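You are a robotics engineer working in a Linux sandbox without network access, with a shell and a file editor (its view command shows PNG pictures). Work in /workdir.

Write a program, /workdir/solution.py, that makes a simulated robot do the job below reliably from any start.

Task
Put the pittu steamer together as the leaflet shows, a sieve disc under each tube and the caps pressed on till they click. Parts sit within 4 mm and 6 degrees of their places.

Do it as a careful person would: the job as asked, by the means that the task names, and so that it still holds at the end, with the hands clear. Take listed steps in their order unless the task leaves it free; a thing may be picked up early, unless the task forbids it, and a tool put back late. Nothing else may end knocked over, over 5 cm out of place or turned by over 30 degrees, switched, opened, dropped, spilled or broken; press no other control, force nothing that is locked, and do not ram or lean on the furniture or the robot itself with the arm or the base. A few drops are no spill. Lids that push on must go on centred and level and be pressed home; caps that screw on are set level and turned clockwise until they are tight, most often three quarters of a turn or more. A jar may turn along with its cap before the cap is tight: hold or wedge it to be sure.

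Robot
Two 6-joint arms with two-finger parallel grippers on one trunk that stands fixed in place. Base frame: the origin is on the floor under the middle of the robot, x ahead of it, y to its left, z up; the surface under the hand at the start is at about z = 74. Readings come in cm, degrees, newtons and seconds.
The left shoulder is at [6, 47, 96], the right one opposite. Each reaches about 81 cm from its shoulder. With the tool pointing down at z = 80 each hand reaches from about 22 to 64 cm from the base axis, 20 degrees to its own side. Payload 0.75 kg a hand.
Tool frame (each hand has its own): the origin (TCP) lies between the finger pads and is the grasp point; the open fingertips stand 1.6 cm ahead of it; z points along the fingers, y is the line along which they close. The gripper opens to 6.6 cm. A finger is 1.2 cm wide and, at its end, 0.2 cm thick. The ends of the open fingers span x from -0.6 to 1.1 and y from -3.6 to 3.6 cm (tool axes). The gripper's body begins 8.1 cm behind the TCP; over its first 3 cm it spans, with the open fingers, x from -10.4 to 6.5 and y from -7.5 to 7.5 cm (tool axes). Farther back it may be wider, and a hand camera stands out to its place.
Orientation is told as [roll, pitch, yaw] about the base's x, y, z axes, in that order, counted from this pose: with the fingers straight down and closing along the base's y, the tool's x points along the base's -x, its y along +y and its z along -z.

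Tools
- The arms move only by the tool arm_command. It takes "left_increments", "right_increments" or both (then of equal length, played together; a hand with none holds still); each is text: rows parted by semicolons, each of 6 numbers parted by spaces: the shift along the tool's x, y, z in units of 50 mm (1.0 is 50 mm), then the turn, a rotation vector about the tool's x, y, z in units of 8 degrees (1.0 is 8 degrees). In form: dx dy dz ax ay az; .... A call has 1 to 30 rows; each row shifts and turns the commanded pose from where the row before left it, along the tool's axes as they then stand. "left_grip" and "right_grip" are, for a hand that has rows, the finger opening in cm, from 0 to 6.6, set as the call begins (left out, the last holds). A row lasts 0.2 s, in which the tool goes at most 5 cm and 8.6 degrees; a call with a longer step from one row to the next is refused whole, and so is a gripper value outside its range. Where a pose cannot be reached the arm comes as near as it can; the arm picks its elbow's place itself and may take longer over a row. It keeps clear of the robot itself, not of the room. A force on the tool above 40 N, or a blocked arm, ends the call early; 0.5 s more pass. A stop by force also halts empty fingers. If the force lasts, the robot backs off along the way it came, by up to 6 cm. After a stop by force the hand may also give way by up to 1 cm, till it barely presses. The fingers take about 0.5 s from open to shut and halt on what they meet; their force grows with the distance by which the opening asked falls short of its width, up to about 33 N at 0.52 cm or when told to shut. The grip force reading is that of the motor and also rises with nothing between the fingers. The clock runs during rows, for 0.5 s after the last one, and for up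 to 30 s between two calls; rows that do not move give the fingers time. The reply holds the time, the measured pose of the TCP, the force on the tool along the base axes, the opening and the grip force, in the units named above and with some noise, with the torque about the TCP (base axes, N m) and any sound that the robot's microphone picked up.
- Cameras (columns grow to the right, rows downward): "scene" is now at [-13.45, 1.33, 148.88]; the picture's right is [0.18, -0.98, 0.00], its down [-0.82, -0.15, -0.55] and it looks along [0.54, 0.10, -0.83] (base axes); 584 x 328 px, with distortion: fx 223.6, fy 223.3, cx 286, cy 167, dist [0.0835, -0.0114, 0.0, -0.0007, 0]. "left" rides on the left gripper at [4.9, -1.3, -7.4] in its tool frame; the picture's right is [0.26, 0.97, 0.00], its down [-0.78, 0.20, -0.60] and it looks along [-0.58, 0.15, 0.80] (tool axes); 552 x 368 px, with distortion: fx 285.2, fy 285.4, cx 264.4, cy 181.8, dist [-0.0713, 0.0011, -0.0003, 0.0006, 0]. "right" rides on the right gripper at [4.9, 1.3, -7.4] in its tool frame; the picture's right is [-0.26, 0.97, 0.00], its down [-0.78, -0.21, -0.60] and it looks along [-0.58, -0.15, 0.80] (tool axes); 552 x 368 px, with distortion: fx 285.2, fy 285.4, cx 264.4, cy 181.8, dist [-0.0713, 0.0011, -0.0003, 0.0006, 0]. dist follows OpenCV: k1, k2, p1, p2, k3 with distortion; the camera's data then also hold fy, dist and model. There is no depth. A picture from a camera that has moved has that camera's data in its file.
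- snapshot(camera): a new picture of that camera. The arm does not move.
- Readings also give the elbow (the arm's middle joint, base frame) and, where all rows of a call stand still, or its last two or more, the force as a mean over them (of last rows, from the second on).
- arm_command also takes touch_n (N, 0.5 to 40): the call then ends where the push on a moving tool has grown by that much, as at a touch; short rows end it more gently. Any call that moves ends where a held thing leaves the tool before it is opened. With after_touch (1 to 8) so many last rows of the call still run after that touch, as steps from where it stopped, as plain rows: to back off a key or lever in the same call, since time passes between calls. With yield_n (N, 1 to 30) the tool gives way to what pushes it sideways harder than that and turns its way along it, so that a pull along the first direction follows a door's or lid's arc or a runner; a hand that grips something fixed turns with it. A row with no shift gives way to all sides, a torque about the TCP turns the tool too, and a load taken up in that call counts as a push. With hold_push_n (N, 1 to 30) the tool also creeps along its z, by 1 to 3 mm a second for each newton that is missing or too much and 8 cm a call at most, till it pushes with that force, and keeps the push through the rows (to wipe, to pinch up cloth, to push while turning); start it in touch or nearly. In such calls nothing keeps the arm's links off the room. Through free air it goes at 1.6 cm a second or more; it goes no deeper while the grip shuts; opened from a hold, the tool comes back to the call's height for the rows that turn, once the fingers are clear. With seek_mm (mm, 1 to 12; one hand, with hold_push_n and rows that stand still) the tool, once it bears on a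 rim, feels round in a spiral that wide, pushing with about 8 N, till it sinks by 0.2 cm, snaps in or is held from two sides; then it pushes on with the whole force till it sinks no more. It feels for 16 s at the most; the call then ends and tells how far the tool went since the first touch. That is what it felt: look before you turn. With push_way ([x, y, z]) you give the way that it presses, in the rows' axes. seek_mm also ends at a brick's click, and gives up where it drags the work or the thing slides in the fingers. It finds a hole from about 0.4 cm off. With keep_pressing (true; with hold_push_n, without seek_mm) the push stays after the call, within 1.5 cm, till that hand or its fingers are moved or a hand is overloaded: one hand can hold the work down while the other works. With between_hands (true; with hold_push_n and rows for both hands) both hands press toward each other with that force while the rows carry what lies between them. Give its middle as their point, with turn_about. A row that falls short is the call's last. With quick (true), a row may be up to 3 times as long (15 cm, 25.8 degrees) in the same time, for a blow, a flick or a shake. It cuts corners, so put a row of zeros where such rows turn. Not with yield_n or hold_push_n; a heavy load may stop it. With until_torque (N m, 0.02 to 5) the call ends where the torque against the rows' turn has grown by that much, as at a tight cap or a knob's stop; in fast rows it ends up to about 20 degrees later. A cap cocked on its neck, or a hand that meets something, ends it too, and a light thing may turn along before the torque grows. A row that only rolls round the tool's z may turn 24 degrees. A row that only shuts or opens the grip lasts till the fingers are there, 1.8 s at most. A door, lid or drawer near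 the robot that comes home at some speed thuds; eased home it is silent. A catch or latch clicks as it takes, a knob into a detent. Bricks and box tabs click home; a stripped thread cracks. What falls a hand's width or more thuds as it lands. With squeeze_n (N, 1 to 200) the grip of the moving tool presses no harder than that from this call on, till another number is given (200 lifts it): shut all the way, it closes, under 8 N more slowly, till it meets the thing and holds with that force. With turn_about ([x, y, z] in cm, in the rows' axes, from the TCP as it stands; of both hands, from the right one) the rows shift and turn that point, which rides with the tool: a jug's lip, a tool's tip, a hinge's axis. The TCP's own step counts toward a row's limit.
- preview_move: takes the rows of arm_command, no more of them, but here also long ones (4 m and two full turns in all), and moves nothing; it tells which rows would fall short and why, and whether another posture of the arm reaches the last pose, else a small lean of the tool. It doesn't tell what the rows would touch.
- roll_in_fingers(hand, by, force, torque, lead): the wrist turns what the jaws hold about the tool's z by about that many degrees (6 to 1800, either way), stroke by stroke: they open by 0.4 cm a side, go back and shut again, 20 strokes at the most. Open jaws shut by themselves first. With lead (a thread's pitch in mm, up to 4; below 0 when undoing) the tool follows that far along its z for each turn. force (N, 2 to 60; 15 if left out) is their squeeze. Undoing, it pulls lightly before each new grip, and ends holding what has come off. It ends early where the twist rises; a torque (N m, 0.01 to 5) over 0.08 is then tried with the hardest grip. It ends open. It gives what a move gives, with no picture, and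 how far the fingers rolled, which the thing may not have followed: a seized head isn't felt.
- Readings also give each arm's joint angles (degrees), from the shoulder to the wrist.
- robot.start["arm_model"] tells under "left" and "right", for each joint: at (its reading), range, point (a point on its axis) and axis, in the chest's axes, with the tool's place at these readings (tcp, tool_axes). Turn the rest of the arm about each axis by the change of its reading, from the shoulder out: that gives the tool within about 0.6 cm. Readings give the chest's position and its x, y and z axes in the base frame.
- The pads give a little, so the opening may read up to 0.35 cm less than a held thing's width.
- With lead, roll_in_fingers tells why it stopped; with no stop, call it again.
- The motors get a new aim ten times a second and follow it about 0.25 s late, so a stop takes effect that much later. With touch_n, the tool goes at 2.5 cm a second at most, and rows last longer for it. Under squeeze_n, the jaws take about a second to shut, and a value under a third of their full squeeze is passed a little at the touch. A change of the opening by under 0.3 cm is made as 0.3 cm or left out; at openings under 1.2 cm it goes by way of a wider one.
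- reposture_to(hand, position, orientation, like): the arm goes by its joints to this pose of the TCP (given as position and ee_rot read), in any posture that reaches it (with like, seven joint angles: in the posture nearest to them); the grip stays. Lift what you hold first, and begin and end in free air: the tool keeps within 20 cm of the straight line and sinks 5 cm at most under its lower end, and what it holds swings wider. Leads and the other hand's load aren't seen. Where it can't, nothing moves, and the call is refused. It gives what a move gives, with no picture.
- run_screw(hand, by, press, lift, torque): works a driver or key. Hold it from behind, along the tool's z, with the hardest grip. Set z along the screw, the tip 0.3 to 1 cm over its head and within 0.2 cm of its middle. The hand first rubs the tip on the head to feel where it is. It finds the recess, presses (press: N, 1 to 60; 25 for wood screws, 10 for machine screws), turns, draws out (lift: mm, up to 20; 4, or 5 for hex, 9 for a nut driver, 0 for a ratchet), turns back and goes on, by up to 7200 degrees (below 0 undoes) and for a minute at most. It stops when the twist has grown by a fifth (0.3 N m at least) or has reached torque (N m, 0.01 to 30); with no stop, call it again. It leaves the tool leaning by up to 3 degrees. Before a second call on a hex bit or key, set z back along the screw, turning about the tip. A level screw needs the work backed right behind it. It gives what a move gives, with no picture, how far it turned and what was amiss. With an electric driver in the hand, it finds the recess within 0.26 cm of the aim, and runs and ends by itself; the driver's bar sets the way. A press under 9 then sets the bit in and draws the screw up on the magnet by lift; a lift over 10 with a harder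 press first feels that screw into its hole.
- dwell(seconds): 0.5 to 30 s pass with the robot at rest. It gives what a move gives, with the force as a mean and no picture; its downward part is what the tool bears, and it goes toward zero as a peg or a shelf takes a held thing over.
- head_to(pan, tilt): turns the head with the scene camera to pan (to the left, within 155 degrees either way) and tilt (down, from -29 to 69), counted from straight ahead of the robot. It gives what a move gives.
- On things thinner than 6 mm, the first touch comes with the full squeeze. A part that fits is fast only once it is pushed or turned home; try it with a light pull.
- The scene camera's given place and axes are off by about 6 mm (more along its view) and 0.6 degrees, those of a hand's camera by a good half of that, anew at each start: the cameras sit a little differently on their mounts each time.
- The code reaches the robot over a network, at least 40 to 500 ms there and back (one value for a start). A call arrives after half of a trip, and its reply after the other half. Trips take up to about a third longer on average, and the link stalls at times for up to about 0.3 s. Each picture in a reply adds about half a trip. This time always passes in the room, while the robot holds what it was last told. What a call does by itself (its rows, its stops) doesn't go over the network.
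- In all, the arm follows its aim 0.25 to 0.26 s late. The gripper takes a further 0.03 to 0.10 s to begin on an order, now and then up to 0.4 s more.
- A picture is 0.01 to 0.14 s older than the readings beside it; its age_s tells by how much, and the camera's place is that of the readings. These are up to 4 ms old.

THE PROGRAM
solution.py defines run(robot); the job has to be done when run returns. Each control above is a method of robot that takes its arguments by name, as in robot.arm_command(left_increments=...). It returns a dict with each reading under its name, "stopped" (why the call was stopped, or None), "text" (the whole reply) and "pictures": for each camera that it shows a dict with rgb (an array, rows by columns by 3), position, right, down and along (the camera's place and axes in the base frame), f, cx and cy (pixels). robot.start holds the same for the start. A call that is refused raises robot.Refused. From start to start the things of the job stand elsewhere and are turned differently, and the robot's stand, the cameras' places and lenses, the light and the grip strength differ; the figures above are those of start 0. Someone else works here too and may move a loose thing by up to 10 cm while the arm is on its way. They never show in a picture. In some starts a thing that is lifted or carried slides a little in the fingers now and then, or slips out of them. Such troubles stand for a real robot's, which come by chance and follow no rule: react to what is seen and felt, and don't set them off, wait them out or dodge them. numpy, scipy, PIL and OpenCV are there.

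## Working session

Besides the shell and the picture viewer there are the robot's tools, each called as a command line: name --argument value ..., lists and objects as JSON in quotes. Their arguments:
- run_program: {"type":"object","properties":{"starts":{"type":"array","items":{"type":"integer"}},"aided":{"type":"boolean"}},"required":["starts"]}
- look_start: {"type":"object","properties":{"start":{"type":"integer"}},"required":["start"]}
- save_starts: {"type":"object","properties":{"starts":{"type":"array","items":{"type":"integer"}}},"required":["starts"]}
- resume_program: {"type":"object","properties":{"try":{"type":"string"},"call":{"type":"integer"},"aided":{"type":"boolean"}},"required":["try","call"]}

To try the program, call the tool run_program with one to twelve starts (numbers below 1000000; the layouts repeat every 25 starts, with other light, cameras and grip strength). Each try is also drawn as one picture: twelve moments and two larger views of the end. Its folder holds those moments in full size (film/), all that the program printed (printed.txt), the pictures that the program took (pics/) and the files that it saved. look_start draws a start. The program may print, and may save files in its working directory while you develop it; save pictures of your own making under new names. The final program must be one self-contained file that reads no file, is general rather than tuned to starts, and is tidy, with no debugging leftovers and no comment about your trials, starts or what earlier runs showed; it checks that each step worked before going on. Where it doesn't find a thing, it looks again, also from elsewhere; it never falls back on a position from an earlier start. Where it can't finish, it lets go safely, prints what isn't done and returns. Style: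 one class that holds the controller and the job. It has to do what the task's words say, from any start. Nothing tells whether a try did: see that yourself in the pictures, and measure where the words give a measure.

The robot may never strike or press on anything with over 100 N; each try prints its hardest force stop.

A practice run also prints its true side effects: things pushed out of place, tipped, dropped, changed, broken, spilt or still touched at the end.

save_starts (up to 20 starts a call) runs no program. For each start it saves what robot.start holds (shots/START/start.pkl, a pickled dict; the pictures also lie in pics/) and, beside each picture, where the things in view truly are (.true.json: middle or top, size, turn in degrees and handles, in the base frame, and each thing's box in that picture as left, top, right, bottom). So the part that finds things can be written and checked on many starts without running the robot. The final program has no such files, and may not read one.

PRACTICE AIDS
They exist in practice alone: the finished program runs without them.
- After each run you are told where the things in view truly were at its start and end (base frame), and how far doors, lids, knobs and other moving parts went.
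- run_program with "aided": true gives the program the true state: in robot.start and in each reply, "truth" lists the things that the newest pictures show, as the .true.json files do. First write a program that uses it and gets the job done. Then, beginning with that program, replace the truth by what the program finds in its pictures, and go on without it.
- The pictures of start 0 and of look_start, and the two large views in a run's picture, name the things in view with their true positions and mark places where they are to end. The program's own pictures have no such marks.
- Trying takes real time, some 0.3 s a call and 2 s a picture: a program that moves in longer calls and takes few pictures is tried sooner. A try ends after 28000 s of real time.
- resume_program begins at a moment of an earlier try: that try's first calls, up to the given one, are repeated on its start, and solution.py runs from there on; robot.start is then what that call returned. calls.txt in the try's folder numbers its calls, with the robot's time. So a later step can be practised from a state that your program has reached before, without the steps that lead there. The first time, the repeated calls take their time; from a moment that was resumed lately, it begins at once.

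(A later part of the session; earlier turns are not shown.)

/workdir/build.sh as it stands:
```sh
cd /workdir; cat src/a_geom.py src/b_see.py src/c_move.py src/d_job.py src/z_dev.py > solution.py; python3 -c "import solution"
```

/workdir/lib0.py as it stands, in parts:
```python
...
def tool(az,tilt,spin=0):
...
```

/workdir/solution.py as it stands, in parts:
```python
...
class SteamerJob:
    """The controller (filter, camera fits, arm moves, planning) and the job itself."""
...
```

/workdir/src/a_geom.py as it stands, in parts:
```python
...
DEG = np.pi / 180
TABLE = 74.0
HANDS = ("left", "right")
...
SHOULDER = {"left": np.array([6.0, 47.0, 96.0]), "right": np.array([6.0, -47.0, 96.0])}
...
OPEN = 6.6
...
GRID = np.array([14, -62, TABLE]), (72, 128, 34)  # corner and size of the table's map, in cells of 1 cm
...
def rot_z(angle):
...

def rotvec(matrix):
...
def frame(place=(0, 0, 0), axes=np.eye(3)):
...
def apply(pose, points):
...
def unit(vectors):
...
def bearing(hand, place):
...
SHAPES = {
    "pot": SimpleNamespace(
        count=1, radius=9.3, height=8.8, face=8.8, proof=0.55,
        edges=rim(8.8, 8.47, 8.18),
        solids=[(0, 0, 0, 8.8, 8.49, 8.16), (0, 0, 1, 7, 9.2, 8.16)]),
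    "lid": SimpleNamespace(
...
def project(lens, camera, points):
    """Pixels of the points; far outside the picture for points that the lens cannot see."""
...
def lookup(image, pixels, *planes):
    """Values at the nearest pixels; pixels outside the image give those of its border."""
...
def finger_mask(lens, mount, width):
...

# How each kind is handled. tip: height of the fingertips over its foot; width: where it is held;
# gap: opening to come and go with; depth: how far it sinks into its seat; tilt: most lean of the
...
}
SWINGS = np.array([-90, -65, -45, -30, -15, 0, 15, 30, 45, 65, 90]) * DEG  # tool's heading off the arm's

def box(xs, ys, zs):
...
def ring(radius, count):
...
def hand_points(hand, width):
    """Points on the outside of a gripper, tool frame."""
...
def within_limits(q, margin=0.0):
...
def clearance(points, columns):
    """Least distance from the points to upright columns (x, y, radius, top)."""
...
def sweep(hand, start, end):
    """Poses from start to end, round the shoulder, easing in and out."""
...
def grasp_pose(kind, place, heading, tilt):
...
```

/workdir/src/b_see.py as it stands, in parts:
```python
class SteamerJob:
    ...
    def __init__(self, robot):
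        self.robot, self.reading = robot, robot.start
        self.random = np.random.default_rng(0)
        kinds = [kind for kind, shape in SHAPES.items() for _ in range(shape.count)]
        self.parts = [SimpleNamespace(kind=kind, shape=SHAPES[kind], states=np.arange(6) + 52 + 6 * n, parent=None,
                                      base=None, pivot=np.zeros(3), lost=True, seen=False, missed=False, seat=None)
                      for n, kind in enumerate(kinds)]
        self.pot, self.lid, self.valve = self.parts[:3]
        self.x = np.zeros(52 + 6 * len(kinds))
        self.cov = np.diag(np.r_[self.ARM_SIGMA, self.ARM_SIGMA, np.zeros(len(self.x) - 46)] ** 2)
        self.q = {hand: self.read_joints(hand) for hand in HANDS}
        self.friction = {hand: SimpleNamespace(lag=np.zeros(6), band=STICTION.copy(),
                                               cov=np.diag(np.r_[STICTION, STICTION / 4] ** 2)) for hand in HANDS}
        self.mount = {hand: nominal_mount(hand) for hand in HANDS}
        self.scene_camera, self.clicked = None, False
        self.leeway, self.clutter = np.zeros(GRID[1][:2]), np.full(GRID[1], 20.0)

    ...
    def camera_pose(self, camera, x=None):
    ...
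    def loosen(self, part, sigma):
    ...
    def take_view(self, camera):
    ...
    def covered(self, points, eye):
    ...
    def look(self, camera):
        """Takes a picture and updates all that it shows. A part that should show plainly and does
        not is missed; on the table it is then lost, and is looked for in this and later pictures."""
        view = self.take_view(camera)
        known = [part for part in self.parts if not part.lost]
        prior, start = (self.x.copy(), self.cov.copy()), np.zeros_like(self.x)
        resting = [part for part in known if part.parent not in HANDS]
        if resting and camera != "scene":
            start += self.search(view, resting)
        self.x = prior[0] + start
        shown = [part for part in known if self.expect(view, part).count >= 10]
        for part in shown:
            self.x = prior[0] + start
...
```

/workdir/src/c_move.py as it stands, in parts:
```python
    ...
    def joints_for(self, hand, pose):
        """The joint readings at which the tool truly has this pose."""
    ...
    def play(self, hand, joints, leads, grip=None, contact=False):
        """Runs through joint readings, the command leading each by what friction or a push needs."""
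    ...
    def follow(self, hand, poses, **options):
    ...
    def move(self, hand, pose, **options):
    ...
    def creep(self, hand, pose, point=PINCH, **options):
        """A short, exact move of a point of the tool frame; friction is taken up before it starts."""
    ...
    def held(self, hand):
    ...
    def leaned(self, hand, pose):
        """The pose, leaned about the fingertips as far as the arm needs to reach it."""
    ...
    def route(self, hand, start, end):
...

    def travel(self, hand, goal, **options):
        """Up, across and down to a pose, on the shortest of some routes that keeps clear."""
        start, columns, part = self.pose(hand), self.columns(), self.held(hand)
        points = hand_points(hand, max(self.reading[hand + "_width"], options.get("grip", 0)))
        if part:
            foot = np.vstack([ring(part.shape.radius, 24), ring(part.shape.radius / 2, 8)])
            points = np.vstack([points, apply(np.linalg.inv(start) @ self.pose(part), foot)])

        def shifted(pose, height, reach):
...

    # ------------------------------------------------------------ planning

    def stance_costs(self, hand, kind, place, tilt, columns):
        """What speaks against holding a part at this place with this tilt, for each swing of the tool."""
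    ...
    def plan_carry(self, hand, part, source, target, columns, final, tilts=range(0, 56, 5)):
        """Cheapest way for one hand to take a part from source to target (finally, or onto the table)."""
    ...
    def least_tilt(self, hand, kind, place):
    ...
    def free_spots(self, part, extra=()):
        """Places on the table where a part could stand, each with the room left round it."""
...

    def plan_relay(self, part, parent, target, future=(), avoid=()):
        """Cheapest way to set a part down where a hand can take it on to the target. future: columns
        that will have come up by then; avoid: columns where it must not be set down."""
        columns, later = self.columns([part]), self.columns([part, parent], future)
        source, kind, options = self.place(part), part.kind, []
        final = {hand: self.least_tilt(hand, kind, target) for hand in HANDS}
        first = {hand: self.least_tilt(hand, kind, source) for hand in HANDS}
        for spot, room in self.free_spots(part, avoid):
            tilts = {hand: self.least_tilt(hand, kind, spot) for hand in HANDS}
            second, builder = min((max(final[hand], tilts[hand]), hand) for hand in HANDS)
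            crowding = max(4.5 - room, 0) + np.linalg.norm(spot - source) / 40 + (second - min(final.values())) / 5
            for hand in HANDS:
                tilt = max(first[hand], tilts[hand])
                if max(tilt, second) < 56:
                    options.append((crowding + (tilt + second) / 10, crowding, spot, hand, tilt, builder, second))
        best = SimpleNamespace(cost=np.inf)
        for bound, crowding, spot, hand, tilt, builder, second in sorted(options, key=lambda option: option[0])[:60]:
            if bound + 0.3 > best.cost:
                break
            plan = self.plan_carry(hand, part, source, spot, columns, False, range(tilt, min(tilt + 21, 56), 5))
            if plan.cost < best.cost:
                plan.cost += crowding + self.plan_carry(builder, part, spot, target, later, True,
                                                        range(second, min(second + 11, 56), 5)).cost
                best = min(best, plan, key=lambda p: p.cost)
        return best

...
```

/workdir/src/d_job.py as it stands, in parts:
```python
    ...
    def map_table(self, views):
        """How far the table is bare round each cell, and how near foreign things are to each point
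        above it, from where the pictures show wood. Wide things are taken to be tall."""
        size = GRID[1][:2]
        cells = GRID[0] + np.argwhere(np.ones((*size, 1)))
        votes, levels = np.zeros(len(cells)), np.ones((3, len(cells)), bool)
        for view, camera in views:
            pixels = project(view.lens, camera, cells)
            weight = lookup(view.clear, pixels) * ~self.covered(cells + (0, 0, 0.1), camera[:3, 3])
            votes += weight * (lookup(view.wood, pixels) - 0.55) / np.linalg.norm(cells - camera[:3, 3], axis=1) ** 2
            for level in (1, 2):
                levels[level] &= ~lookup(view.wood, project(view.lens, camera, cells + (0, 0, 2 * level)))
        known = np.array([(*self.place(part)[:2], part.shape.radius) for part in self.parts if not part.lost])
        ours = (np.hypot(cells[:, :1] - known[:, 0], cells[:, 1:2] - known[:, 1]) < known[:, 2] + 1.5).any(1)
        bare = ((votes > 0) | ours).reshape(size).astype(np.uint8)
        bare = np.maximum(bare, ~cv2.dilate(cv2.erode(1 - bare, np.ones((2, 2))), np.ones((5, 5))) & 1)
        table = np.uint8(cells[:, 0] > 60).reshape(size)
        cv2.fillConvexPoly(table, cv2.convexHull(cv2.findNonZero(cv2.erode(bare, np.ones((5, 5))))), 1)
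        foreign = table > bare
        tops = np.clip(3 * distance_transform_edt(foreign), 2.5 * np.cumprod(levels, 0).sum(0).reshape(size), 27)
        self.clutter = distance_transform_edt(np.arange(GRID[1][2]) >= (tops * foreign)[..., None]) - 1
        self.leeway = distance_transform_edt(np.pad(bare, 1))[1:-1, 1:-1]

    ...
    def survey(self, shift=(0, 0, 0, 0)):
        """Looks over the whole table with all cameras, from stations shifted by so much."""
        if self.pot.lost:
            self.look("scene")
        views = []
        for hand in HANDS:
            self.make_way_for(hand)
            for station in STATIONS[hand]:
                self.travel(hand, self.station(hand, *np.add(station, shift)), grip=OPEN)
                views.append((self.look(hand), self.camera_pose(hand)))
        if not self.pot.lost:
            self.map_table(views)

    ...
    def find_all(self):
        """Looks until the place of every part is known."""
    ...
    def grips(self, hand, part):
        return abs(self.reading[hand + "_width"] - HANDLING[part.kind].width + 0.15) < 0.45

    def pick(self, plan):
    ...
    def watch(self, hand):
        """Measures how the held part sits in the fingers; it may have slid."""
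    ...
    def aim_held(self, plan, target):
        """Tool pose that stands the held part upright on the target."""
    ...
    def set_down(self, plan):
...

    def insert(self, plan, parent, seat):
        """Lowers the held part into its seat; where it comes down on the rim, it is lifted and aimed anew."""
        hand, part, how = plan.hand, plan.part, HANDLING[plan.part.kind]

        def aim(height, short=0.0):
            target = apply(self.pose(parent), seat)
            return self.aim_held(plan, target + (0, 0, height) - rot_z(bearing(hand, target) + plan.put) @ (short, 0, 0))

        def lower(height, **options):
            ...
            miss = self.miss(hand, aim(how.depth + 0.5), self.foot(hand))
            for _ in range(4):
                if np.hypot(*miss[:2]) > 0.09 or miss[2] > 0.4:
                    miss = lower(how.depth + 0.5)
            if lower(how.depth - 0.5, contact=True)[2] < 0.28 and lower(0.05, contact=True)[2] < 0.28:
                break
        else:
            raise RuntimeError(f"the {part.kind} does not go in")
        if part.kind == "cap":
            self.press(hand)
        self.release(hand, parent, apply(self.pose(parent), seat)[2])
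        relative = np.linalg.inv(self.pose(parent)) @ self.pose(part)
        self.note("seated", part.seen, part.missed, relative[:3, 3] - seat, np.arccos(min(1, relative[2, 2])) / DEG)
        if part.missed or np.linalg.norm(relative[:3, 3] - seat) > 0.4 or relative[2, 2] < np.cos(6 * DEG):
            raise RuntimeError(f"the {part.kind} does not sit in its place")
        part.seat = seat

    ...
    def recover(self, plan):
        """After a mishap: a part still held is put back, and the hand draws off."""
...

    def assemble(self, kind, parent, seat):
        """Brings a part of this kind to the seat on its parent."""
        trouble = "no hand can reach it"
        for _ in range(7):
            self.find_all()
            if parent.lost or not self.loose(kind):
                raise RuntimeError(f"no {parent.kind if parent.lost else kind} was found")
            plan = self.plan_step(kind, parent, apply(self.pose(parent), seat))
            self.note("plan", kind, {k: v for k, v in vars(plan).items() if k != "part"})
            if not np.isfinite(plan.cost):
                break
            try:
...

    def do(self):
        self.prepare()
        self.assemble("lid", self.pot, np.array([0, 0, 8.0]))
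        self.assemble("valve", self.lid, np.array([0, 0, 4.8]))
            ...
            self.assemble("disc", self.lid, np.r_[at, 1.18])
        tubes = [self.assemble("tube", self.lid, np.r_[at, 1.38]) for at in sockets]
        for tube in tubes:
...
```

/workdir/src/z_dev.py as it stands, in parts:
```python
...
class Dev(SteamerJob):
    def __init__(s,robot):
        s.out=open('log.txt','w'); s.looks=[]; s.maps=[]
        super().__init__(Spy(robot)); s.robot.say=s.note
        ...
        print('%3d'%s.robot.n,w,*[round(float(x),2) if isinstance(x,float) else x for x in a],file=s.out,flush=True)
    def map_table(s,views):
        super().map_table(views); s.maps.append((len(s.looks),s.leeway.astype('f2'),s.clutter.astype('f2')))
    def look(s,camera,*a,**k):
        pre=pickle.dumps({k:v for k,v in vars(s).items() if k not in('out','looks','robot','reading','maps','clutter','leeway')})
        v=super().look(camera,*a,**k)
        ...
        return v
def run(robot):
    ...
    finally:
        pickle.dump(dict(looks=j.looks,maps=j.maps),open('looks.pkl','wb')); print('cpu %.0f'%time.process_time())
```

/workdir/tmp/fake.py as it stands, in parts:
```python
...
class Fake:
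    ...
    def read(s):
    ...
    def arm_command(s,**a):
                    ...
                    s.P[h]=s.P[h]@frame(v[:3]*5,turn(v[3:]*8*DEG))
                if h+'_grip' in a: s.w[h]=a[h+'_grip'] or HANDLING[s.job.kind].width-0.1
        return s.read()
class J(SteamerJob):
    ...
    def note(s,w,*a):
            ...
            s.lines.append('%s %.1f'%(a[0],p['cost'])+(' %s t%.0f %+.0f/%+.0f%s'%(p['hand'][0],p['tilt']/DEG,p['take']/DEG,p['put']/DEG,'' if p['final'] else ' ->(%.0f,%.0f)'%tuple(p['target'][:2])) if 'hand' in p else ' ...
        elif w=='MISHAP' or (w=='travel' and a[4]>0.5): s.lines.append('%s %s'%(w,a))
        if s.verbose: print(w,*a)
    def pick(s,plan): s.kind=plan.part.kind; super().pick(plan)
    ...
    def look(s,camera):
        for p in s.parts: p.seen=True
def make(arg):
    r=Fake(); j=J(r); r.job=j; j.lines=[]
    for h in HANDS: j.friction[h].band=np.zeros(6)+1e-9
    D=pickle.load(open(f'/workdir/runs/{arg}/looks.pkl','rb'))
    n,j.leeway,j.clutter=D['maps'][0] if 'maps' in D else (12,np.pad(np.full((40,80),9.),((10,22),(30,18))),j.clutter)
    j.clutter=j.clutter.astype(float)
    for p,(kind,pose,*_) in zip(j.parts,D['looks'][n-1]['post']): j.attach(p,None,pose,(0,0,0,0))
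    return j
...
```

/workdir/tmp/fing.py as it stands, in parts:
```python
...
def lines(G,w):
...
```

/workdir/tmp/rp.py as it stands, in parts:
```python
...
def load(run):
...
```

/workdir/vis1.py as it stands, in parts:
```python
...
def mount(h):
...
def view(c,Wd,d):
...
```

View /workdir/tmp/v.png

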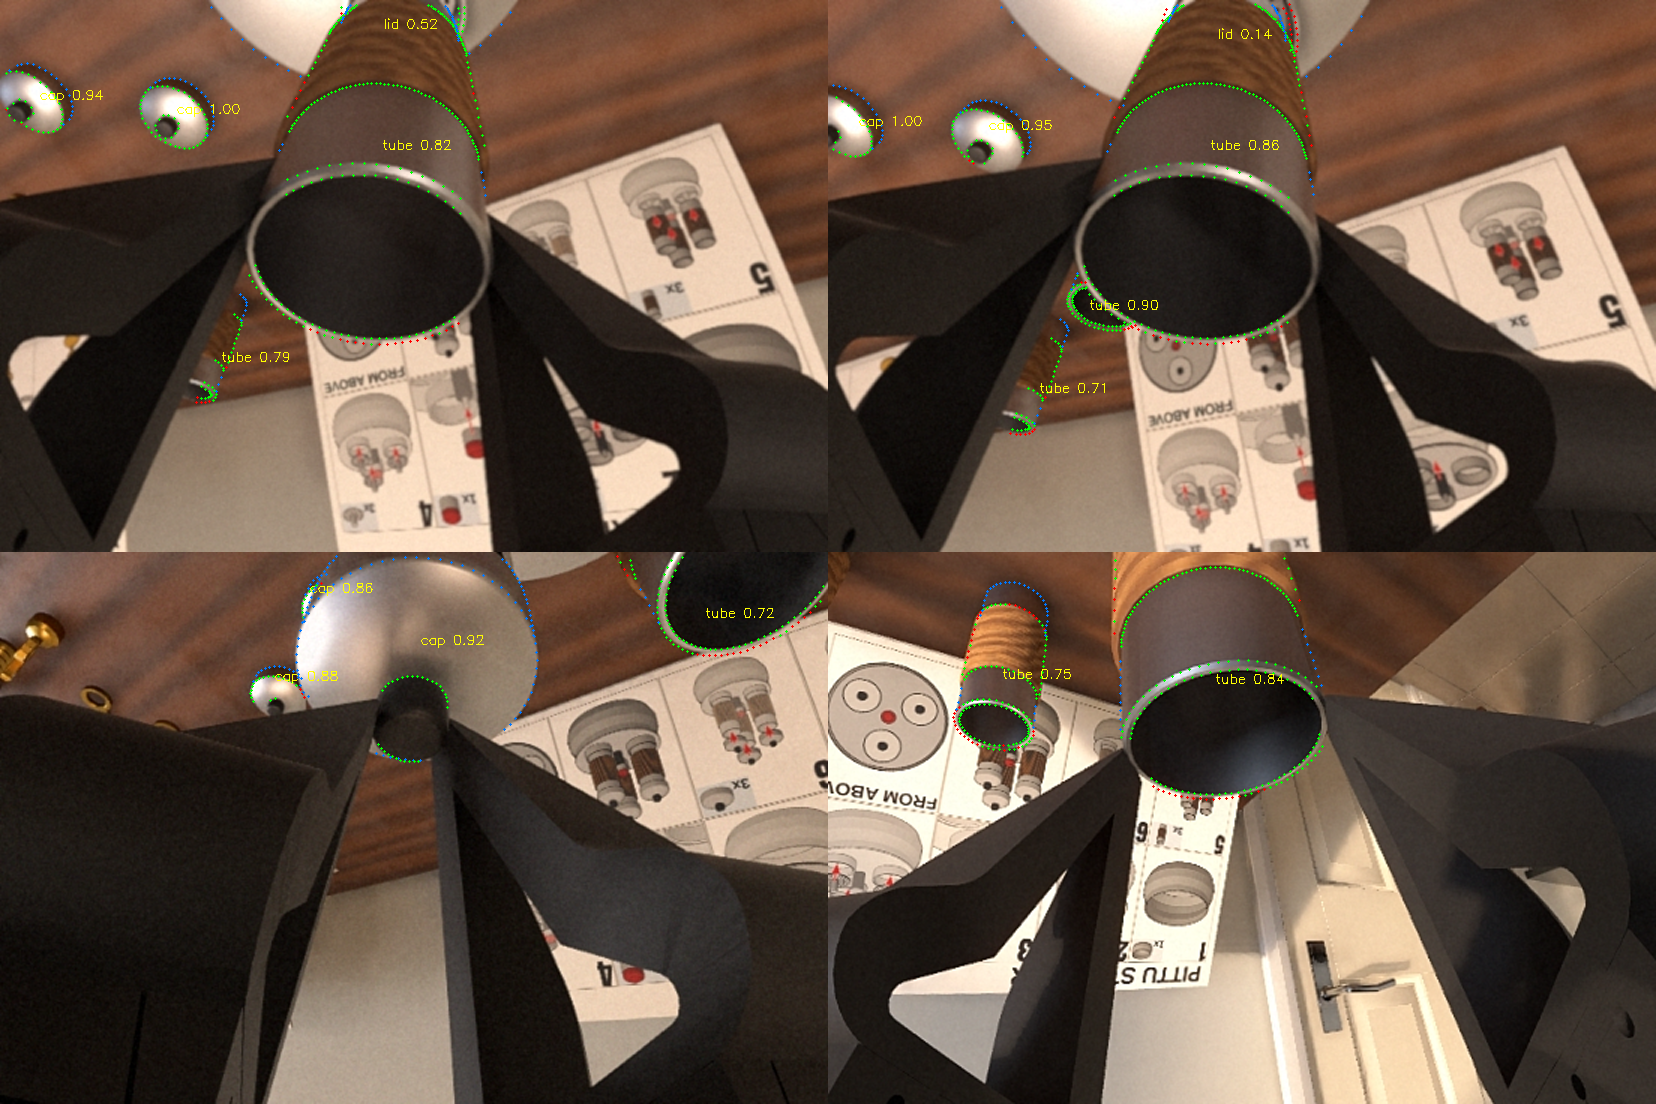

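```bash
cd /workdir && cp -r src src_v2 && python3 - <<'E'
import re
def sub(p,a,b,cnt=1):
    s=open(p).read(); assert a in s,(p,a); open(p,'w').write(s.replace(a,b,cnt))
def between(p,a,b,new):
    s=open(p).read(); i=s.index(a); k=s.index(b,i) if b else len(s); open(p,'w').write(s[:i]+new+s[k:])
A,B,C,D,Z=['src/'+n+'.py' for n in('a_geom','b_see','c_move','d_job','z_dev')]
between(A,"# How each kind is handled.","SWINGS =",'''# How each kind is handled. tip: height of the fingertips over its foot; widths: least and most opening
# when it is held; gap: opening to come and go with; depth: how far it sinks into its seat; mouth: radius
# of the seat's rim; tilt: most lean of the tool at the seat; seat: height of the seat over the table.
HANDLING = {
    "lid": SimpleNamespace(tip=3.1, widths=(1.2, 2.0), gap=3.6, depth=1.0, mouth=8.3, tilt=45, seat=8.0),
    "valve": SimpleNamespace(tip=0.8, widths=(1.6, 2.5), gap=4.2, depth=1.4, mouth=0.9, tilt=35, seat=12.8),
    "disc": SimpleNamespace(tip=1.0, widths=(0.7, 1.5), gap=3.0, depth=1.8, mouth=2.7, tilt=20, seat=9.2),
    "tube": SimpleNamespace(tip=10.0, widths=(4.3, 5.4), gap=OPEN, depth=1.6, mouth=2.7, tilt=15, seat=9.4),
    "cap": SimpleNamespace(tip=2.42, widths=(1.0, 1.8), gap=3.4, depth=1.2, mouth=2.3, tilt=20, seat=20.7),
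}
''')
sub(B,'''        self.scene_camera, self.clicked = None, False
''','''        self.scene_camera, self.clicked, self.view = None, False, None
''')
sub(B,'''        view = self.take_view(camera)
        known''','''        view = self.view = self.take_view(camera)
        known''')
between(C,"    def travel(self","    # ------------------------------------------------------------ planning",'''    def outside(self, hand, opening=0):
        """Points on the outside of a hand and of what it holds, tool frame."""
        points, part = hand_points(hand, max(self.reading[hand + "_width"], opening)), self.held(hand)
        if part is None:
            return points
        foot = np.vstack([ring(part.shape.radius, 24), ring(part.shape.radius / 2, 8)])
        return np.vstack([points, apply(np.linalg.inv(self.pose(hand)) @ self.pose(part), foot)])

    def travel(self, hand, goal, **options):
        """Up, across and down to a pose, keeping clear of things. A held part is carried low."""
        start, columns, points = self.pose(hand), self.columns(), self.outside(hand, options.get("grip", 0))
        floor = (min if self.held(hand) else max)(start[2, 3], goal[2, 3])
        ends = [(end[:3, 3], self.room(hand, self.leaned(hand, end), points, columns) - 0.5) for end in (start, goal)]

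        def at(pose, height, reach=99):
            offset = pose[:2, 3] - SHOULDER[hand][:2]
            return frame((*(unit(offset) * min(reach - np.linalg.norm(offset), 0)), height - pose[2, 3])) @ pose

        def shortfall(pose):
            wanted = min(2.5, *(room + 0.4 * np.linalg.norm((pose[:3, 3] - end)[:2]) for end, room in ends))
            return min(wanted - self.room(hand, self.leaned(hand, pose), points, columns), 20)

        def clear_height(pose):
            heights = floor + np.arange(0, 32, 1.5)
            return next((z for z in heights if shortfall(at(pose, z)) <= 0), heights[-1])

        routes = []
        for reach in (99, 50, 44, 38, 30):
            corners = [start, at(start, floor, reach), at(goal, floor, reach), goal]
            if reach < 99 and all(abs(at(end, 0) - at(end, 0, reach)).max() < 1 for end in (start, goal)):
                continue
            track = [start] + [pose for a, b in zip(corners, corners[1:]) if abs(at(a, 0) - at(b, 0)).max() > 1e-3
                               for pose in sweep(hand, at(a, floor), at(b, floor))] + [goal]
            way = np.r_[0, np.linalg.norm(np.diff([pose[:2, 3] for pose in track], axis=0), axis=1).cumsum()]
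            heights = np.r_[start[2, 3], [clear_height(pose) for pose in track[1:-1]], goal[2, 3]]
            heights = (heights - 1.5 * np.maximum(abs(way - way[:, None]) - 2.5, 0)).max(1)
            track = [at(pose, z) for pose, z in zip(track, heights)]
            worst = max(0, *map(shortfall, track))
            lean = max(np.linalg.norm(rotvec(pose[:3, :3].T @ self.leaned(hand, pose)[:3, :3])) for pose in track)
            routes.append((way[-1] + 3 * heights.max() + 30 * worst + lean / DEG, worst, track))
            if heights.max() < max(start[2, 3], goal[2, 3]) + 3 and not worst and not lean:
                break
        _, worst, track = min(routes, key=lambda route: route[0])
        self.note("travel", hand, [round(float(e[1]), 1) for e in ends], "short", worst, "top", max(p[2, 3] for p in track), len(track))
        if worst > 2:
            raise RuntimeError(f"the {hand} hand found no clear way")
        if track[0][2, 3] > start[2, 3] + 0.5:
            self.move(hand, track[0], **options)
        self.follow(hand, [self.leaned(hand, pose) for pose in track[1:]], **options)
        if track[-1][2, 3] > goal[2, 3] + 0.5:
            self.move(hand, goal, **options)

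    def sight_of(self, hand, pose, points):
        """Share of the points that a hand's camera would see with the tool at this pose."""
        now, self.q[hand] = self.q[hand], self.joints_for(hand, pose)
        camera = self.camera_pose(hand)
        shown = lookup(self.view.clear, project(self.view.lens, camera, points)) & ~self.covered(points, camera[:3, 3])
        self.q[hand] = now
        return shown.mean()

''')
between(C,"    def plan_relay(self",None,'''    def take_cost(self, kind, place, columns, target=None):
        """What speaks against the best way to take a part from this place (and on to a target)."""
        best = np.inf
        for hand in HANDS:
            first = max(self.least_tilt(hand, kind, at) for at in (place, target) if at is not None)
            for tilt in range(first, 56, 5):
                cost = tilt / 10 + (target is not None) * max(tilt - HANDLING[kind].tilt, 0) / 2
                if cost < best:
                    best = min(best, cost + self.stance_costs(hand, kind, place, tilt * DEG, columns).min())
        return best

    def steamer_by(self, kind):
        """The steamer as it will stand when the last part of this kind is taken, as columns."""
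        centre = self.place(self.pot)[:2]
        return [(*centre, 8.8, TABLE + 9.1), (*centre, 7.9, TABLE + (24 if kind in ("tube", "cap") else 11.6)),
                (*centre, 1.1, TABLE + 15.2)]

    def plan_relay(self, part, target=None, keep=()):
        """Cheapest way to set a part down where a hand can take it on to the target (any seat of its
        kind if None), and not near the parts to keep."""
        source, kind, options = self.place(part), part.kind, []
        columns, later = self.columns([part]), self.columns([part], self.steamer_by(kind))
        if target is None:
            centre = self.place(self.pot) + (0, 0, HANDLING[kind].seat)
            target = centre + 4 * unit(min((centre - at for at in SHOULDER.values()), key=np.linalg.norm))
        final = {hand: self.least_tilt(hand, kind, target) for hand in HANDS}
        first = {hand: self.least_tilt(hand, kind, source) for hand in HANDS}
        for spot, room in self.free_spots(part, [(*self.place(p)[:2], 10, 99) for p in keep]):
            tilts = {hand: self.least_tilt(hand, kind, spot) for hand in HANDS}
            second = min(max(final[hand], tilts[hand]) for hand in HANDS)
            crowding = max(4.5 - room, 0) + np.linalg.norm(spot - source) / 40 + (second - min(final.values())) / 5
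            for hand in HANDS:
                tilt = max(first[hand], tilts[hand])
                if max(tilt, second) < 56:
                    options.append((crowding + (tilt + second) / 10, crowding, spot, hand, tilt))
        best = SimpleNamespace(cost=np.inf)
        takes = {hand: self.take_costs(hand, kind, source, columns) for hand in HANDS}
        options = [(bound + takes[hand][tilt // 5:].min() - tilt / 10, *rest, hand, tilt) for bound, *rest, hand, tilt in options]
        for bound, crowding, spot, hand, tilt in sorted(options, key=lambda option: option[0])[:80]:
            if bound + 0.3 > best.cost or not np.isfinite(bound):
                break
            plan = self.plan_carry(hand, part, source, spot, columns, False, range(tilt, 56, 5))
            if plan.cost + crowding < best.cost:
                plan.cost += crowding + self.take_cost(kind, spot, later, target)
                best = min(best, plan, key=lambda p: p.cost)
        return best

    def take_costs(self, hand, kind, place, columns):
        """What speaks against taking a part from this place, for each tilt of the tool."""
        return np.array([tilt / 10 + self.stance_costs(hand, kind, place, tilt * DEG, columns).min()
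                         for tilt in range(0, 56, 5)])

    def loose(self, kind=None):
        return [part for part in self.parts[1:] if kind in (None, part.kind) and not part.lost and part.seat is None]

    def plan_clearing(self, wanted):
        """Cheapest way to move a neighbour that hems in one of the wanted parts."""
        plans = [SimpleNamespace(cost=np.inf)]
        for part in wanted:
            place = self.place(part)
            near = [other for other in self.loose() if other is not part and other is not self.lid
                    and np.linalg.norm(self.place(other) - place) < (20 if other.kind == "tube" else 9)]
            for other in near:
                rest = min(self.take_cost(part.kind, place, self.columns([part, other])),
                           self.take_cost(part.kind, place, self.columns([part, *near])) + 20
                           + np.linalg.norm(self.place(other) - place))
                if rest < min(plan.cost for plan in plans):
                    plans.append(self.plan_relay(other, keep=wanted))
                    plans[-1].cost += rest + 2
        return min(plans, key=lambda plan: plan.cost)

    def plan_step(self, kind, parent, target):
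        """The next carry that brings a part of this kind to, or nearer to, the target."""
        plans = [SimpleNamespace(cost=np.inf)]
        plans += [self.plan_carry(hand, part, self.place(part), target, self.columns([part, parent]), True)
                  for part in self.loose(kind) for hand in HANDS]
        needed = max(min(self.least_tilt(hand, kind, target) for hand in HANDS) - HANDLING[kind].tilt, 0)
        fair = 4 + 0.6 * needed + 6 * (kind == "lid")
        if min(plan.cost for plan in plans) > fair:
            for part in self.loose(kind):
                plans.append(self.plan_relay(part, target))
                plans[-1].cost += 1
        if min(plan.cost for plan in plans) > fair + 6:
            plans.append(self.plan_clearing(self.loose(kind)))
        return min(plans, key=lambda plan: plan.cost)

    def plan_ahead(self, stage):
        """A carry that fetches a part which the steamer, grown as for this stage, would cut off."""
        for part in self.loose():
            others, place = self.loose() + [self.lid], self.place(part)
            later = self.take_cost(part.kind, place, self.columns(others, self.steamer_by(stage)))
            if part is not self.lid and later > 7 and later > self.take_cost(part.kind, place, self.columns(self.loose())) + 2:
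                plan = self.plan_relay(part)
                return plan if plan.cost < 16 else min(plan, self.plan_clearing([part]), key=lambda p: p.cost)
        return SimpleNamespace(cost=np.inf)
''')
sub(D,'''        foreign = table > bare
''','''        low, high = (known[:, :2] - known[:, 2:]).min(0), (known[:, :2] + known[:, 2:]).max(0)
        foreign = (table > bare) & (cells[:, 1] < high[1] + 4).reshape(size)
        bare &= ((cells[:, :2] > low - 2) & (cells[:, :2] < high + 2)).all(1).reshape(size)
''')
sub(D,'''        if not self.pot.lost:
            self.map_table(views)''','''        if not self.pot.lost and self.lid.seat is None:
            self.map_table(views)''')
sub(D,'''        return abs(self.reading[hand + "_width"] - HANDLING[part.kind].width + 0.15) < 0.45
''','''        least, most = HANDLING[part.kind].widths
        return least < self.reading[hand + "_width"] < most
''')
between(D,"    def insert(self","        if part.kind == \"cap\":",'''    def sight_seat(self, plan, parent, seat):
        """Measures the seat from a pose nearby where the held part does not hide it."""
        hand, how = plan.hand, HANDLING[plan.part.kind]
        target, columns, points = apply(self.pose(parent), seat), self.columns(), self.outside(hand)
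        mouth = target + ring(how.mouth, 24) + (0, 0, how.depth + 0.1)
        poses = []
        for offset in box((0, -3, -6, -9, -12), (0, -6.5, 6.5), (2.5, 6)):
            pose = self.aim_held(plan, target + (0, 0, how.depth) + rot_z(bearing(hand, target) + plan.put) @ offset)
            if self.room(hand, pose, points, columns) > 0.5:
                poses.append((min(self.sight_of(hand, pose, mouth), 0.85) - np.linalg.norm(offset) / 50, pose, offset))
        for score, pose, offset in sorted(poses, key=lambda entry: -entry[0])[:3]:
            self.note("sight", score, offset)
            self.travel(hand, pose)
            self.loosen(self.pot, (0.15, 0.03, 0, 0))
            if parent is not self.pot:
                self.loosen(parent, (0.05, 0.02, 0.3, 1.5 * (parent is self.lid)))
            self.watch(hand)
            if parent.seen:
                return
        raise RuntimeError(f"the {parent.kind} is not where it was")

    def insert(self, plan, parent, seat):
        """Lowers the held part into its seat; where it comes down on the rim, it is lifted and aimed anew."""
        hand, part, how = plan.hand, plan.part, HANDLING[plan.part.kind]

        def aim(height):
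            return self.aim_held(plan, apply(self.pose(parent), seat) + (0, 0, height))

        def lower(height, **options):
            self.creep(hand, aim(height), self.foot(hand), **options)
            self.note("lower", round(height, 2), self.miss(hand, aim(height), self.foot(hand)), self.reading[hand + "_ft_force"])
            return self.miss(hand, aim(height), self.foot(hand))

        self.clicked = False
        for attempt in range(6):
            if attempt % 2 == 0:
                self.sight_seat(plan, parent, seat)
                self.travel(hand, aim(how.depth + 2.5))
            self.move(hand, aim(how.depth + 1.5))
            lower(how.depth + 0.7)
            self.watch(hand)
            miss = self.miss(hand, aim(how.depth + 0.5), self.foot(hand))
            for _ in range(4):
                if np.hypot(*miss[:2]) > 0.09 or miss[2] > 0.4:
                    miss = lower(how.depth + 0.5)
            if lower(how.depth - 0.5, contact=True)[2] < 0.28 and lower(0.05, contact=True)[2] < 0.28:
                break
            self.move(hand, aim(how.depth + 1.5))
        else:
            raise RuntimeError(f"the {part.kind} does not go in")
''')
between(D,"    def assemble(self","    def do(self",'''    def carry(self, plan, parent=None, seat=None):
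        """Carries out a plan; returns what went wrong, or None."""
        self.note("plan", plan.part.kind, {k: v for k, v in vars(plan).items() if k != "part"})
        try:
            self.pick(plan)
            if plan.final:
                self.insert(plan, parent, seat)
            else:
                self.set_down(plan)
        except RuntimeError as mishap:
            self.note("MISHAP", str(mishap))
            self.recover(plan)
            return str(mishap)
        return None

    def fetch_ahead(self, stage):
        for _ in range(6):
            self.find_all()
            plan = self.plan_ahead(stage)
            if not np.isfinite(plan.cost):
                return
            self.carry(plan)

    def assemble(self, kind, parent, seat):
        """Brings a part of this kind to the seat on its parent."""
        trouble = None
        for _ in range(9):
            self.find_all()
            if parent.lost or not self.loose(kind):
                raise RuntimeError(f"no {parent.kind if parent.lost else kind} was found")
            plan = self.plan_step(kind, parent, apply(self.pose(parent), seat))
            if not np.isfinite(plan.cost):
                raise RuntimeError(f"no hand can reach a {kind}")
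            trouble = self.carry(plan, parent, seat) or trouble
            if plan.part.seat is not None:
                return plan.part
        raise RuntimeError(f"a {kind} could not be put in: {trouble}")

''')
sub(D,'''        self.assemble("lid", self.pot''','''        self.fetch_ahead("disc")
        self.assemble("lid", self.pot''')
sub(D,'''        tubes = [self''','''        self.fetch_ahead("cap")
        tubes = [self''')
sub(Z,"s.looks=[]; s.maps=[]","s.looks=[]; s.maps=[]; s.raw=[]")
sub(Z,"'maps','clutter','leeway')","'maps','clutter','leeway','raw','view')")
sub(Z,"maps=j.maps)","maps=j.maps,raw=j.raw)")
sub(Z,"    def map_table",'''    def play(s,hand,joints,leads,grip=None,contact=False):
        f=s.friction[hand]; r=dict(n=s.robot.n,hand=hand,q0=s.q[hand].copy(),lag0=f.lag.copy(),band=f.band.copy(),joints=np.array(joints),leads=np.array(leads),contact=contact,grip=grip,held=getattr(s.held(hand),'kind',None),F0=s.reading[hand+'_ft_force'],T0=s.reading[hand+'_wrist_torque'])
        s.raw.append(r)
        super().play(hand,joints,leads,grip,contact)
        r.update(q1=s.q[hand].copy(),lag1=f.lag.copy(),F=s.reading[hand+'_ft_force'],T=s.reading[hand+'_wrist_torque'])
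    def map_table''')
F='tmp/fake.py'
sub(F,"HANDLING[s.job.kind].width-0.1","np.mean(HANDLING[s.job.kind].widths)")
sub(F,"elif w=='MISHAP' or (w=='travel' and a[4]>0.5): s.lines.append('%s %s'%(w,a))","elif w=='MISHAP' or (w=='travel' and (a[3]>0.5 or a[5]>112)) or (w=='sight' and a[0]<0.35): s.lines.append('%s %s'%(w,a))")
sub(F,"        for p in s.parts: p.seen=True\n","""        for p in s.parts: p.seen=True
        lens=SimpleNamespace(f=np.array([285,285.]),c=np.array([270,183.]),dist=np.array([-.07,0,0,0,0]),size=np.array([552,368]))
        clear=~finger_mask(lens,s.mount[camera],s.reading[camera+'_width']); clear[:3] = clear[-3:] = clear[:, :3] = clear[:, -3:] = False
        s.view=SimpleNamespace(lens=lens,clear=clear)
    def push(s,*a): s.clicked=True
""")
sub(F,"    for p,(kind,pose,*_) in zip","    K=np.array([(*q[1][:2,3],SHAPES[q[0]].radius) for q in D['looks'][n-1]['post']]); cells=GRID[0]+np.argwhere(np.ones((*GRID[1][:2],1)))\n    low,high=(K[:,:2]-K[:,2:]).min(0),(K[:,:2]+K[:,2:]).max(0)\n    j.leeway=distance_transform_edt(np.pad((j.leeway>0)&((cells[:, :2] > low - 2) & (cells[:, :2] < high + 2)).all(1).reshape(72,128),1))[1:-1,1:-1]\n    occ=j.clutter<0; occ[:,int(high[1]+4+62):]=False; j.clutter=distance_transform_edt(~occ)-1\n    for p,(kind,pose,*_) in zip")
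E
sh build.sh; cd tmp; (timeout 560 python3 fake.py 016_start9 016_start3 016_start1 > f1.txt 2>&1 &) ; timeout 560 python3 fake.py 016_start4 016_start11 016_start13 > f2.txt 2>&1; sleep 20; cat f1.txt f2.txt
```

```text
016_start9 FAIL no hand can reach a valve calls 15 cpu 1
    lid 1.7 l t5 +0/-30 | sight (np.float64(0.14000915778563566), array([-3. , -6.5,  2.5]))
016_start3 FAIL no hand can reach a cap calls 244 cpu 22
    lid 1.6 l t0 -45/+0 | sight (np.float64(0.09834249111896898), array([-3. , -6.5,  2.5])) | valve 1.5 l t0 +0/+0 | disc 2.1 l t0 +0/+15 | disc 3.2 l t5 +0/-30 | disc 4.9 r t0 -15/+0 ->(34,-4) | disc 1.6 l t0 +0/+0 | tube 3.7 l t20 +0/+0 ->(62,28) | tube 0.5 l t5 +0/+0 | tube 3.7 r t20 +0/+0 ->(36,0) | tube 0.9 l t5 +0/+0 | tube 4.6 r t25 +0/+0 ->(36,0) | tube 0.0 l t0 +0/+0 | cap 1.8 r t0 +0/+0 ->(28,-8) | cap 1.0 l t10 +0/+0 | cap 2.7 l t20 +0/+0
016_start1 FAIL no hand can reach a tube calls 176 cpu 20
    lid 0.6 l t0 +0/-15 | sight (np.float64(0.1107161172281588), array([ 0. , -6.5,  2.5])) | valve 1.5 l t0 +0/+0 | disc 2.6 l t5 +0/-15 | disc 5.2 r t10 +0/+0 ->(34,6) | disc 2.6 l t0 +0/+30 | disc 7.0 r t25 +0/+0 ->(34,6) | disc 1.6 l t0 +0/+0 | tube 3.3 r t5 +0/+0 ->(30,-8) | tube 1.0 l t10 +0/+0 | tube 6.1 r t35 +0/+0 ->(30,2) | tube 1.1 l t10 +0/+0
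016_start4 FAIL a disc could not be put in: None calls 125 cpu 60
    lid 2.6 l t15 -30/+0 | sight (np.float64(0.14000915778563566), array([-3. , -6.5,  2.5])) | valve 3.5 l t15 +15/+0 | disc 5.8 r t0 +0/+0 ->(36,-6) | disc 5.8 r t0 +0/+0 ->(36,-6) | disc 5.8 r t0 +0/+0 ->(36,-6) | disc 5.8 r t0 +0/+0 ->(36,-6) | disc 5.8 r t0 +0/+0 ->(36,-6) | disc 5.8 r t0 +0/+0 ->(36,-6) | disc 5.8 r t0 +0/+0 ->(36,-6) | disc 5.8 r t0 +0/+0 ->(36,-6) | disc 5.8 r t0 +0/+0 ->(36,-6)
016_start11 FAIL no hand can reach a disc calls 64 cpu 3
    lid 0.8 l t5 +0/+0 | sight (np.float64(0.14000915778563566), array([-3. , -6.5,  2.5])) | valve 2.0 l t5 +0/+0 | disc 3.7 l t15 +0/+15 | disc 3.7 r t20 +0/+0
016_start13 FAIL a cap could not be put in: the cap does not sit in its place calls 399 cpu 10
    lid 3.4 l t25 +0/-15 | sight (np.float64(0.06615223689149766), array([-6. , -6.5,  2.5])) | valve 2.0 r t5 +0/+0 | disc 3.2 r t15 +0/+0 | disc 3.8 r t0 +0/-65 | disc 2.1 r t0 +0/+15 | tube 7.5 r t25 +0/+0 | tube 4.7 r t25 +0/+0 ->(60,-20) | tube 1.0 r t10 +0/+0 | tube 7.3 r t50 +0/-15 ->(56,-20) | tube 0.7 r t5 +0/+0 | cap 5.0 r t25 +0/+0 | cap 1.5 r t15 +0/+0 | MISHAP ('the cap does not sit in its place',) | cap 1.5 r t15 +0/+0 | MISHAP ('the cap does not sit in its place',) | cap 1.5 r t15 +0/+0 | MISHAP ('the cap does not sit in its place',) | cap 1.5 r t15 +0/+0 | MISHAP ('the cap does not sit in its place',) | cap 1.5 r t15 +0/+0 | MISHAP ('the cap does not sit in its place',) | cap 1.5 r t15 +0/+0 | MISHAP ('the cap does not sit in its place',) | cap 1.5 r t15 +0/+0 | MISHAP ('the cap does not sit in its place',) | cap 1.5 r t15 +0/+0 | MISHAP ('the cap does not sit in its place',) | cap 1.5 r t15 +0/+0 | MISHAP ('the cap does not sit in its place',)
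```

```bash
cd /workdir/tmp; cat > why.py <<'E'
from fake import *
np.set_printoptions(precision=1,suppress=True,linewidth=200)
for run,kind,at in (('016_start9','valve',(57.4,7)),('016_start3','cap',(61,5.6)),('016_start1','tube',(64.7,.9)),('016_start11','disc',(60.9,2.2))):
    j=make(run); part=min(j.loose(kind),key=lambda p:np.linalg.norm(j.place(p)[:2]-at)); place=j.place(part); print(run,kind,place,j.place(j.pot))
    for name,cols in (('pot only',j.columns(j.loose())),('disc',j.columns(j.loose(),j.steamer_by('disc'))),('cap',j.columns(j.loose(),j.steamer_by('cap'))),('all',j.columns([part]))):
        print(' ',name,[j.take_costs(h,kind,place,cols) for h in HANDS])
    cols=j.columns(j.loose())
    for h in HANDS:
        t=j.least_tilt(h,kind,place)
        for tilt in range(t,min(t+16,56),5):
            pts=hand_points(h,HANDLING[kind].gap); o=[]
            for sw in SWINGS:
                pose=grasp_pose(kind,place,bearing(h,place)+sw,tilt*DEG); q=j.joints_for(h,pose)
                if not within_limits(q,1): o.append('   lim  '); continue
                P=apply(pose,pts); o.append('%4.1f/%3.1f'%(clearance(P,cols[1:]),min(9,map_coordinates(j.clutter,(P-GRID[0]).T,order=1,mode='nearest').min())))
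            print('   ',h[0],tilt,*o)
E
python3 why.py
```

```text
016_start9 valve [58.1  7.3 74. ] [44.7  4.8 74. ]
  pot only [array([inf, inf, inf, inf, inf, inf, inf, inf, inf, inf, inf, inf]), array([inf, inf, inf, inf, inf, inf, inf, inf, inf, inf, inf, inf])]
  disc [array([inf, inf, inf, inf, inf, inf, inf, inf, inf, inf, inf, inf]), array([inf, inf, inf, inf, inf, inf, inf, inf, inf, inf, inf, inf])]
  cap [array([inf, inf, inf, inf, inf, inf, inf, inf, inf, inf, inf, inf]), array([inf, inf, inf, inf, inf, inf, inf, inf, inf, inf, inf, inf])]
  all [array([inf, inf, inf, inf, inf, inf, inf, inf, inf, inf, inf, inf]), array([inf, inf, inf, inf, inf, inf, inf, inf, inf, inf, inf, inf])]
    l 20    lim      lim      lim      lim   -2.4/9.0 -2.1/9.0 -2.8/9.0    lim      lim      lim      lim  
    l 25    lim      lim      lim   -2.5/9.0 -2.6/9.0 -2.4/9.0 -3.0/9.0 -3.6/9.0    lim      lim      lim  
    l 30    lim      lim      lim   -2.5/9.0 -2.9/9.0 -2.6/9.0 -3.1/9.0 -4.0/9.0    lim      lim      lim  
    l 35    lim      lim   -1.5/7.6 -2.5/9.0 -3.2/9.0 -2.8/9.0 -3.3/9.0 -4.2/9.0 -3.7/9.0    lim      lim  
016_start3 cap [61.4  5.6 74. ] [46.5 14.4 74. ]
  pot only [array([inf, inf, inf, inf, inf, inf, inf, inf, inf, inf, inf, inf]), array([inf, inf, inf, inf, inf, inf, inf, inf, inf, inf, inf, inf])]
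  disc [array([inf, inf, inf, inf, inf, inf, inf, inf, inf, inf, inf, inf]), array([inf, inf, inf, inf, inf, inf, inf, inf, inf, inf, inf, inf])]
  cap [array([inf, inf, inf, inf, inf, inf, inf, inf, inf, inf, inf, inf]), array([inf, inf, inf, inf, inf, inf, inf, inf, inf, inf, inf, inf])]
  all [array([inf, inf, inf, inf, inf, inf, inf, inf, inf, inf, inf, inf]), array([inf, inf, inf, inf, inf, inf, inf, inf, inf, inf, inf, inf])]
    l 30    lim      lim      lim      lim      lim   -0.7/4.9    lim      lim      lim      lim      lim  
    l 35    lim      lim      lim      lim   -1.2/4.0 -1.0/5.2 -1.0/6.7    lim      lim      lim      lim  
    l 40    lim      lim      lim   -0.8/3.2 -1.9/4.2 -1.9/5.5 -1.9/7.0 -0.8/7.7    lim      lim      lim  
    l 45    lim      lim      lim   -1.5/3.3 -2.6/4.4 -2.6/5.8 -2.3/7.3 -1.3/7.7    lim      lim      lim  
016_start1 tube [65.7  0.9 74. ] [50.  14.5 74. ]
  pot only [array([inf, inf, inf, inf, inf, inf, inf, inf, inf, inf, inf, inf]), array([inf, inf, inf, inf, inf, inf, inf, inf, inf, inf, inf, inf])]
  disc [array([inf, inf, inf, inf, inf, inf, inf, inf, inf, inf, inf, inf]), array([inf, inf, inf, inf, inf, inf, inf, inf, inf, inf, inf, inf])]
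  cap [array([inf, inf, inf, inf, inf, inf, inf, inf, inf, inf, inf, inf]), array([inf, inf, inf, inf, inf, inf, inf, inf, inf, inf, inf, inf])]
  all [array([inf, inf, inf, inf, inf, inf, inf, inf, inf, inf, inf, inf]), array([inf, inf, inf, inf, inf, inf, inf, inf, inf, inf, inf, inf])]
    l 55    lim      lim      lim      lim    2.6/7.9  2.6/8.5  2.6/9.0    lim      lim      lim      lim  
016_start11 disc [61.7  3.2 74. ] [47.2  6.6 74. ]
  pot only [array([inf, inf, inf, inf, inf, inf, inf, inf, inf, inf, inf, inf]), array([inf, inf, inf, inf, inf, inf, inf, inf, inf, inf, inf, inf])]
  disc [array([inf, inf, inf, inf, inf, inf, inf, inf, inf, inf, inf, inf]), array([inf, inf, inf, inf, inf, inf, inf, inf, inf, inf, inf, inf])]
  cap [array([inf, inf, inf, inf, inf, inf, inf, inf, inf, inf, inf, inf]), array([inf, inf, inf, inf, inf, inf, inf, inf, inf, inf, inf, inf])]
  all [array([inf, inf, inf, inf, inf, inf, inf, inf, inf, inf, inf, inf]), array([inf, inf, inf, inf, inf, inf, inf, inf, inf, inf, inf, inf])]
    l 40    lim      lim      lim      lim   -2.2/2.9 -3.6/3.9 -3.7/5.0    lim      lim      lim      lim  
    l 45    lim      lim      lim      lim   -2.9/3.2 -4.3/4.0 -4.3/5.3    lim      lim      lim      lim  
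    l 50    lim      lim      lim      lim   -3.7/3.3    lim   -5.3/5.6    lim      lim      lim      lim  
    l 55    lim      lim      lim      lim   -4.5/3.4    lim   -5.6/5.9    lim      lim      lim      lim  
```

```bash
cd /workdir/tmp; cat lay.py | head -30; python3 - <<'E'
import pickle
s=pickle.load(open('/workdir/shots/0/start.pkl','rb'))
m=s['arm_model']['left']
print(type(m), m.keys() if hasattr(m,'keys') else '')
for j in (m['joints'] if 'joints' in m else m): print(j)
E
grep -h "joints allow" -r ../runs/0[01]*/log.txt | head -3; grep -n "reach\|limit" ../src_v1/a_geom.py | head
```

```text
import json,glob,pickle
for s in range(0,28):
    T={}
    for c in ('scene','left','right'):
        try: d=json.load(open(f'shots/{s}/pics/000_{c}.true.json'))
        except Exception as e: continue
        for t in d['things']:
            T[(t['name'],tuple(t['centre']))]=t
    out={}
    for (n,c),t in T.items():
        out.setdefault(n,[]).append((c[0],c[1]) if n!='steamer lid' else (c[0],c[1],t['yaw']))
    st=pickle.load(open(f'shots/{s}/start.pkl','rb'))
    print(s,'z',t['foot_top_z'][0],st['left_position'],st['right_position'],st['head pan, tilt'],st['pictures']['scene']['position'])
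    for n in ('steamer pot','steamer lid','valve weight','sieve disc','pittu tube','tube cap','brass cockerel','five-armed crown'):
        print('    ',n,out.get(n))
<class 'dict'> dict_keys(['at', 'range', 'point', 'axis', 'slides', 'tcp', 'tool_axes'])
at
range
point
axis
slides
tcp
tool_axes
  1   reply None left joints allow a turn about the tool's z of: [230.0, -110.0]
  3   reply None left joints allow a turn about the tool's z of: [170.0, -170.0]
  5   reply None right joints allow a turn about the tool's z of: [120.0, -220.0]
91:    """Joint angles for a tool pose; the arm is stretched where the pose is out of reach."""
284:def find_edges(layers, pixels, normals, sign, layer, reach, bias=1.0):
285:    """Offset and contrast of the best edge within reach along each normal."""
286:    offsets = np.arange(-reach - 1.5, reach + 1.51, 0.5)
294:    best = np.arange(len(pixels)), (np.sqrt(peaks) * np.exp(-bias * (offsets[1:-1] / reach) ** 2)).argmax(1)
322:    for reach in (40, 30, 20, 12, 8, 5, 3, 2, 2):
324:        offset, contrast = find_edges(layers, pixels, out, zero, zero, reach, bias=0)
330:        error = least_squares(misfit, error, loss="soft_l1", f_scale=max(0.5, reach / 6),
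378:def within_limits(q, margin=0.0):
414:# Stations for looking: bearing (degrees), reach, height, swing of the tool (degrees).
```

```bash
cd /workdir; python3 - <<'E'
import pickle,json,glob,numpy as np,sys
sys.path.insert(0,'.')
import solution as S
s=pickle.load(open('/workdir/shots/0/start.pkl','rb'))
m=s['arm_model']['left']
for k in m: print(k,m[k])
print(np.degrees(S.SteamerJob(type('R',(),dict(start=s))).q['left']))
# collect layouts
NAME={'steamer pot':'pot','steamer lid':'lid','valve weight':'valve','sieve disc':'disc','pittu tube':'tube','tube cap':'cap'}
L={}
for st in range(40):
    for f in glob.glob(f'shots/{st}/pics/*.true.json'):
        for t in json.load(open(f))['things']:
            L.setdefault(st%25,{})[NAME.get(t['name'],t['name']),tuple(t['centre'][:2])]=t
for l in range(25):
    print(l,sum(k[0] in NAME.values() for k in L[l]),end='; ')
pickle.dump(L,open('tmp/layouts.pkl','wb'))
E
```

```text
at [59.86, 11.99, 0.0, 72.79, 0.09, 96.42, 59.67]
range [[-175.0, 175.0], [-104.0, 70.0], [0.0, 0.0], [2.0, 178.0], [-175.0, 175.0], [-105.0, 126.0], [-175.0, 175.0]]
point [[6.0, 47.0, -4.8], [6.0, 47.0, 0.0], [6.0, 47.0, 0.0], [12.05, 36.57, 28.11], [22.05, 19.35, 29.93], [27.06, 10.74, 30.84], [26.93, 10.92, 20.37]]
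axis [[0.0, 0.0, -1.0], [0.8648, 0.5021, 0.0], [0.0, 0.0, 0.0], [0.8648, 0.5021, 0.0], [-0.5001, 0.8612, -0.0909], [0.8649, 0.502, -0.0016], [0.0119, -0.0173, 0.9998]]
slides [False, False, False, False, False, False, False]
tcp [26.83, 11.08, 10.87]
tool_axes [[-0.9999, 0.0025, 0.0111], [0.0027, 0.9998, 0.0172], [-0.0111, 0.0173, -0.9998]]
[59.88 11.97 72.82  0.02 96.38 59.78]
0 14; 1 12; 2 12; 3 14; 4 12; 5 14; 6 14; 7 12; 8 12; 9 12; 10 12; 11 12; 12 12; 13 12; 14 12; 15 12; 16 12; 17 12; 18 12; 19 12; 20 12; 21 12; 22 12; 23 12; 24 12; 
```

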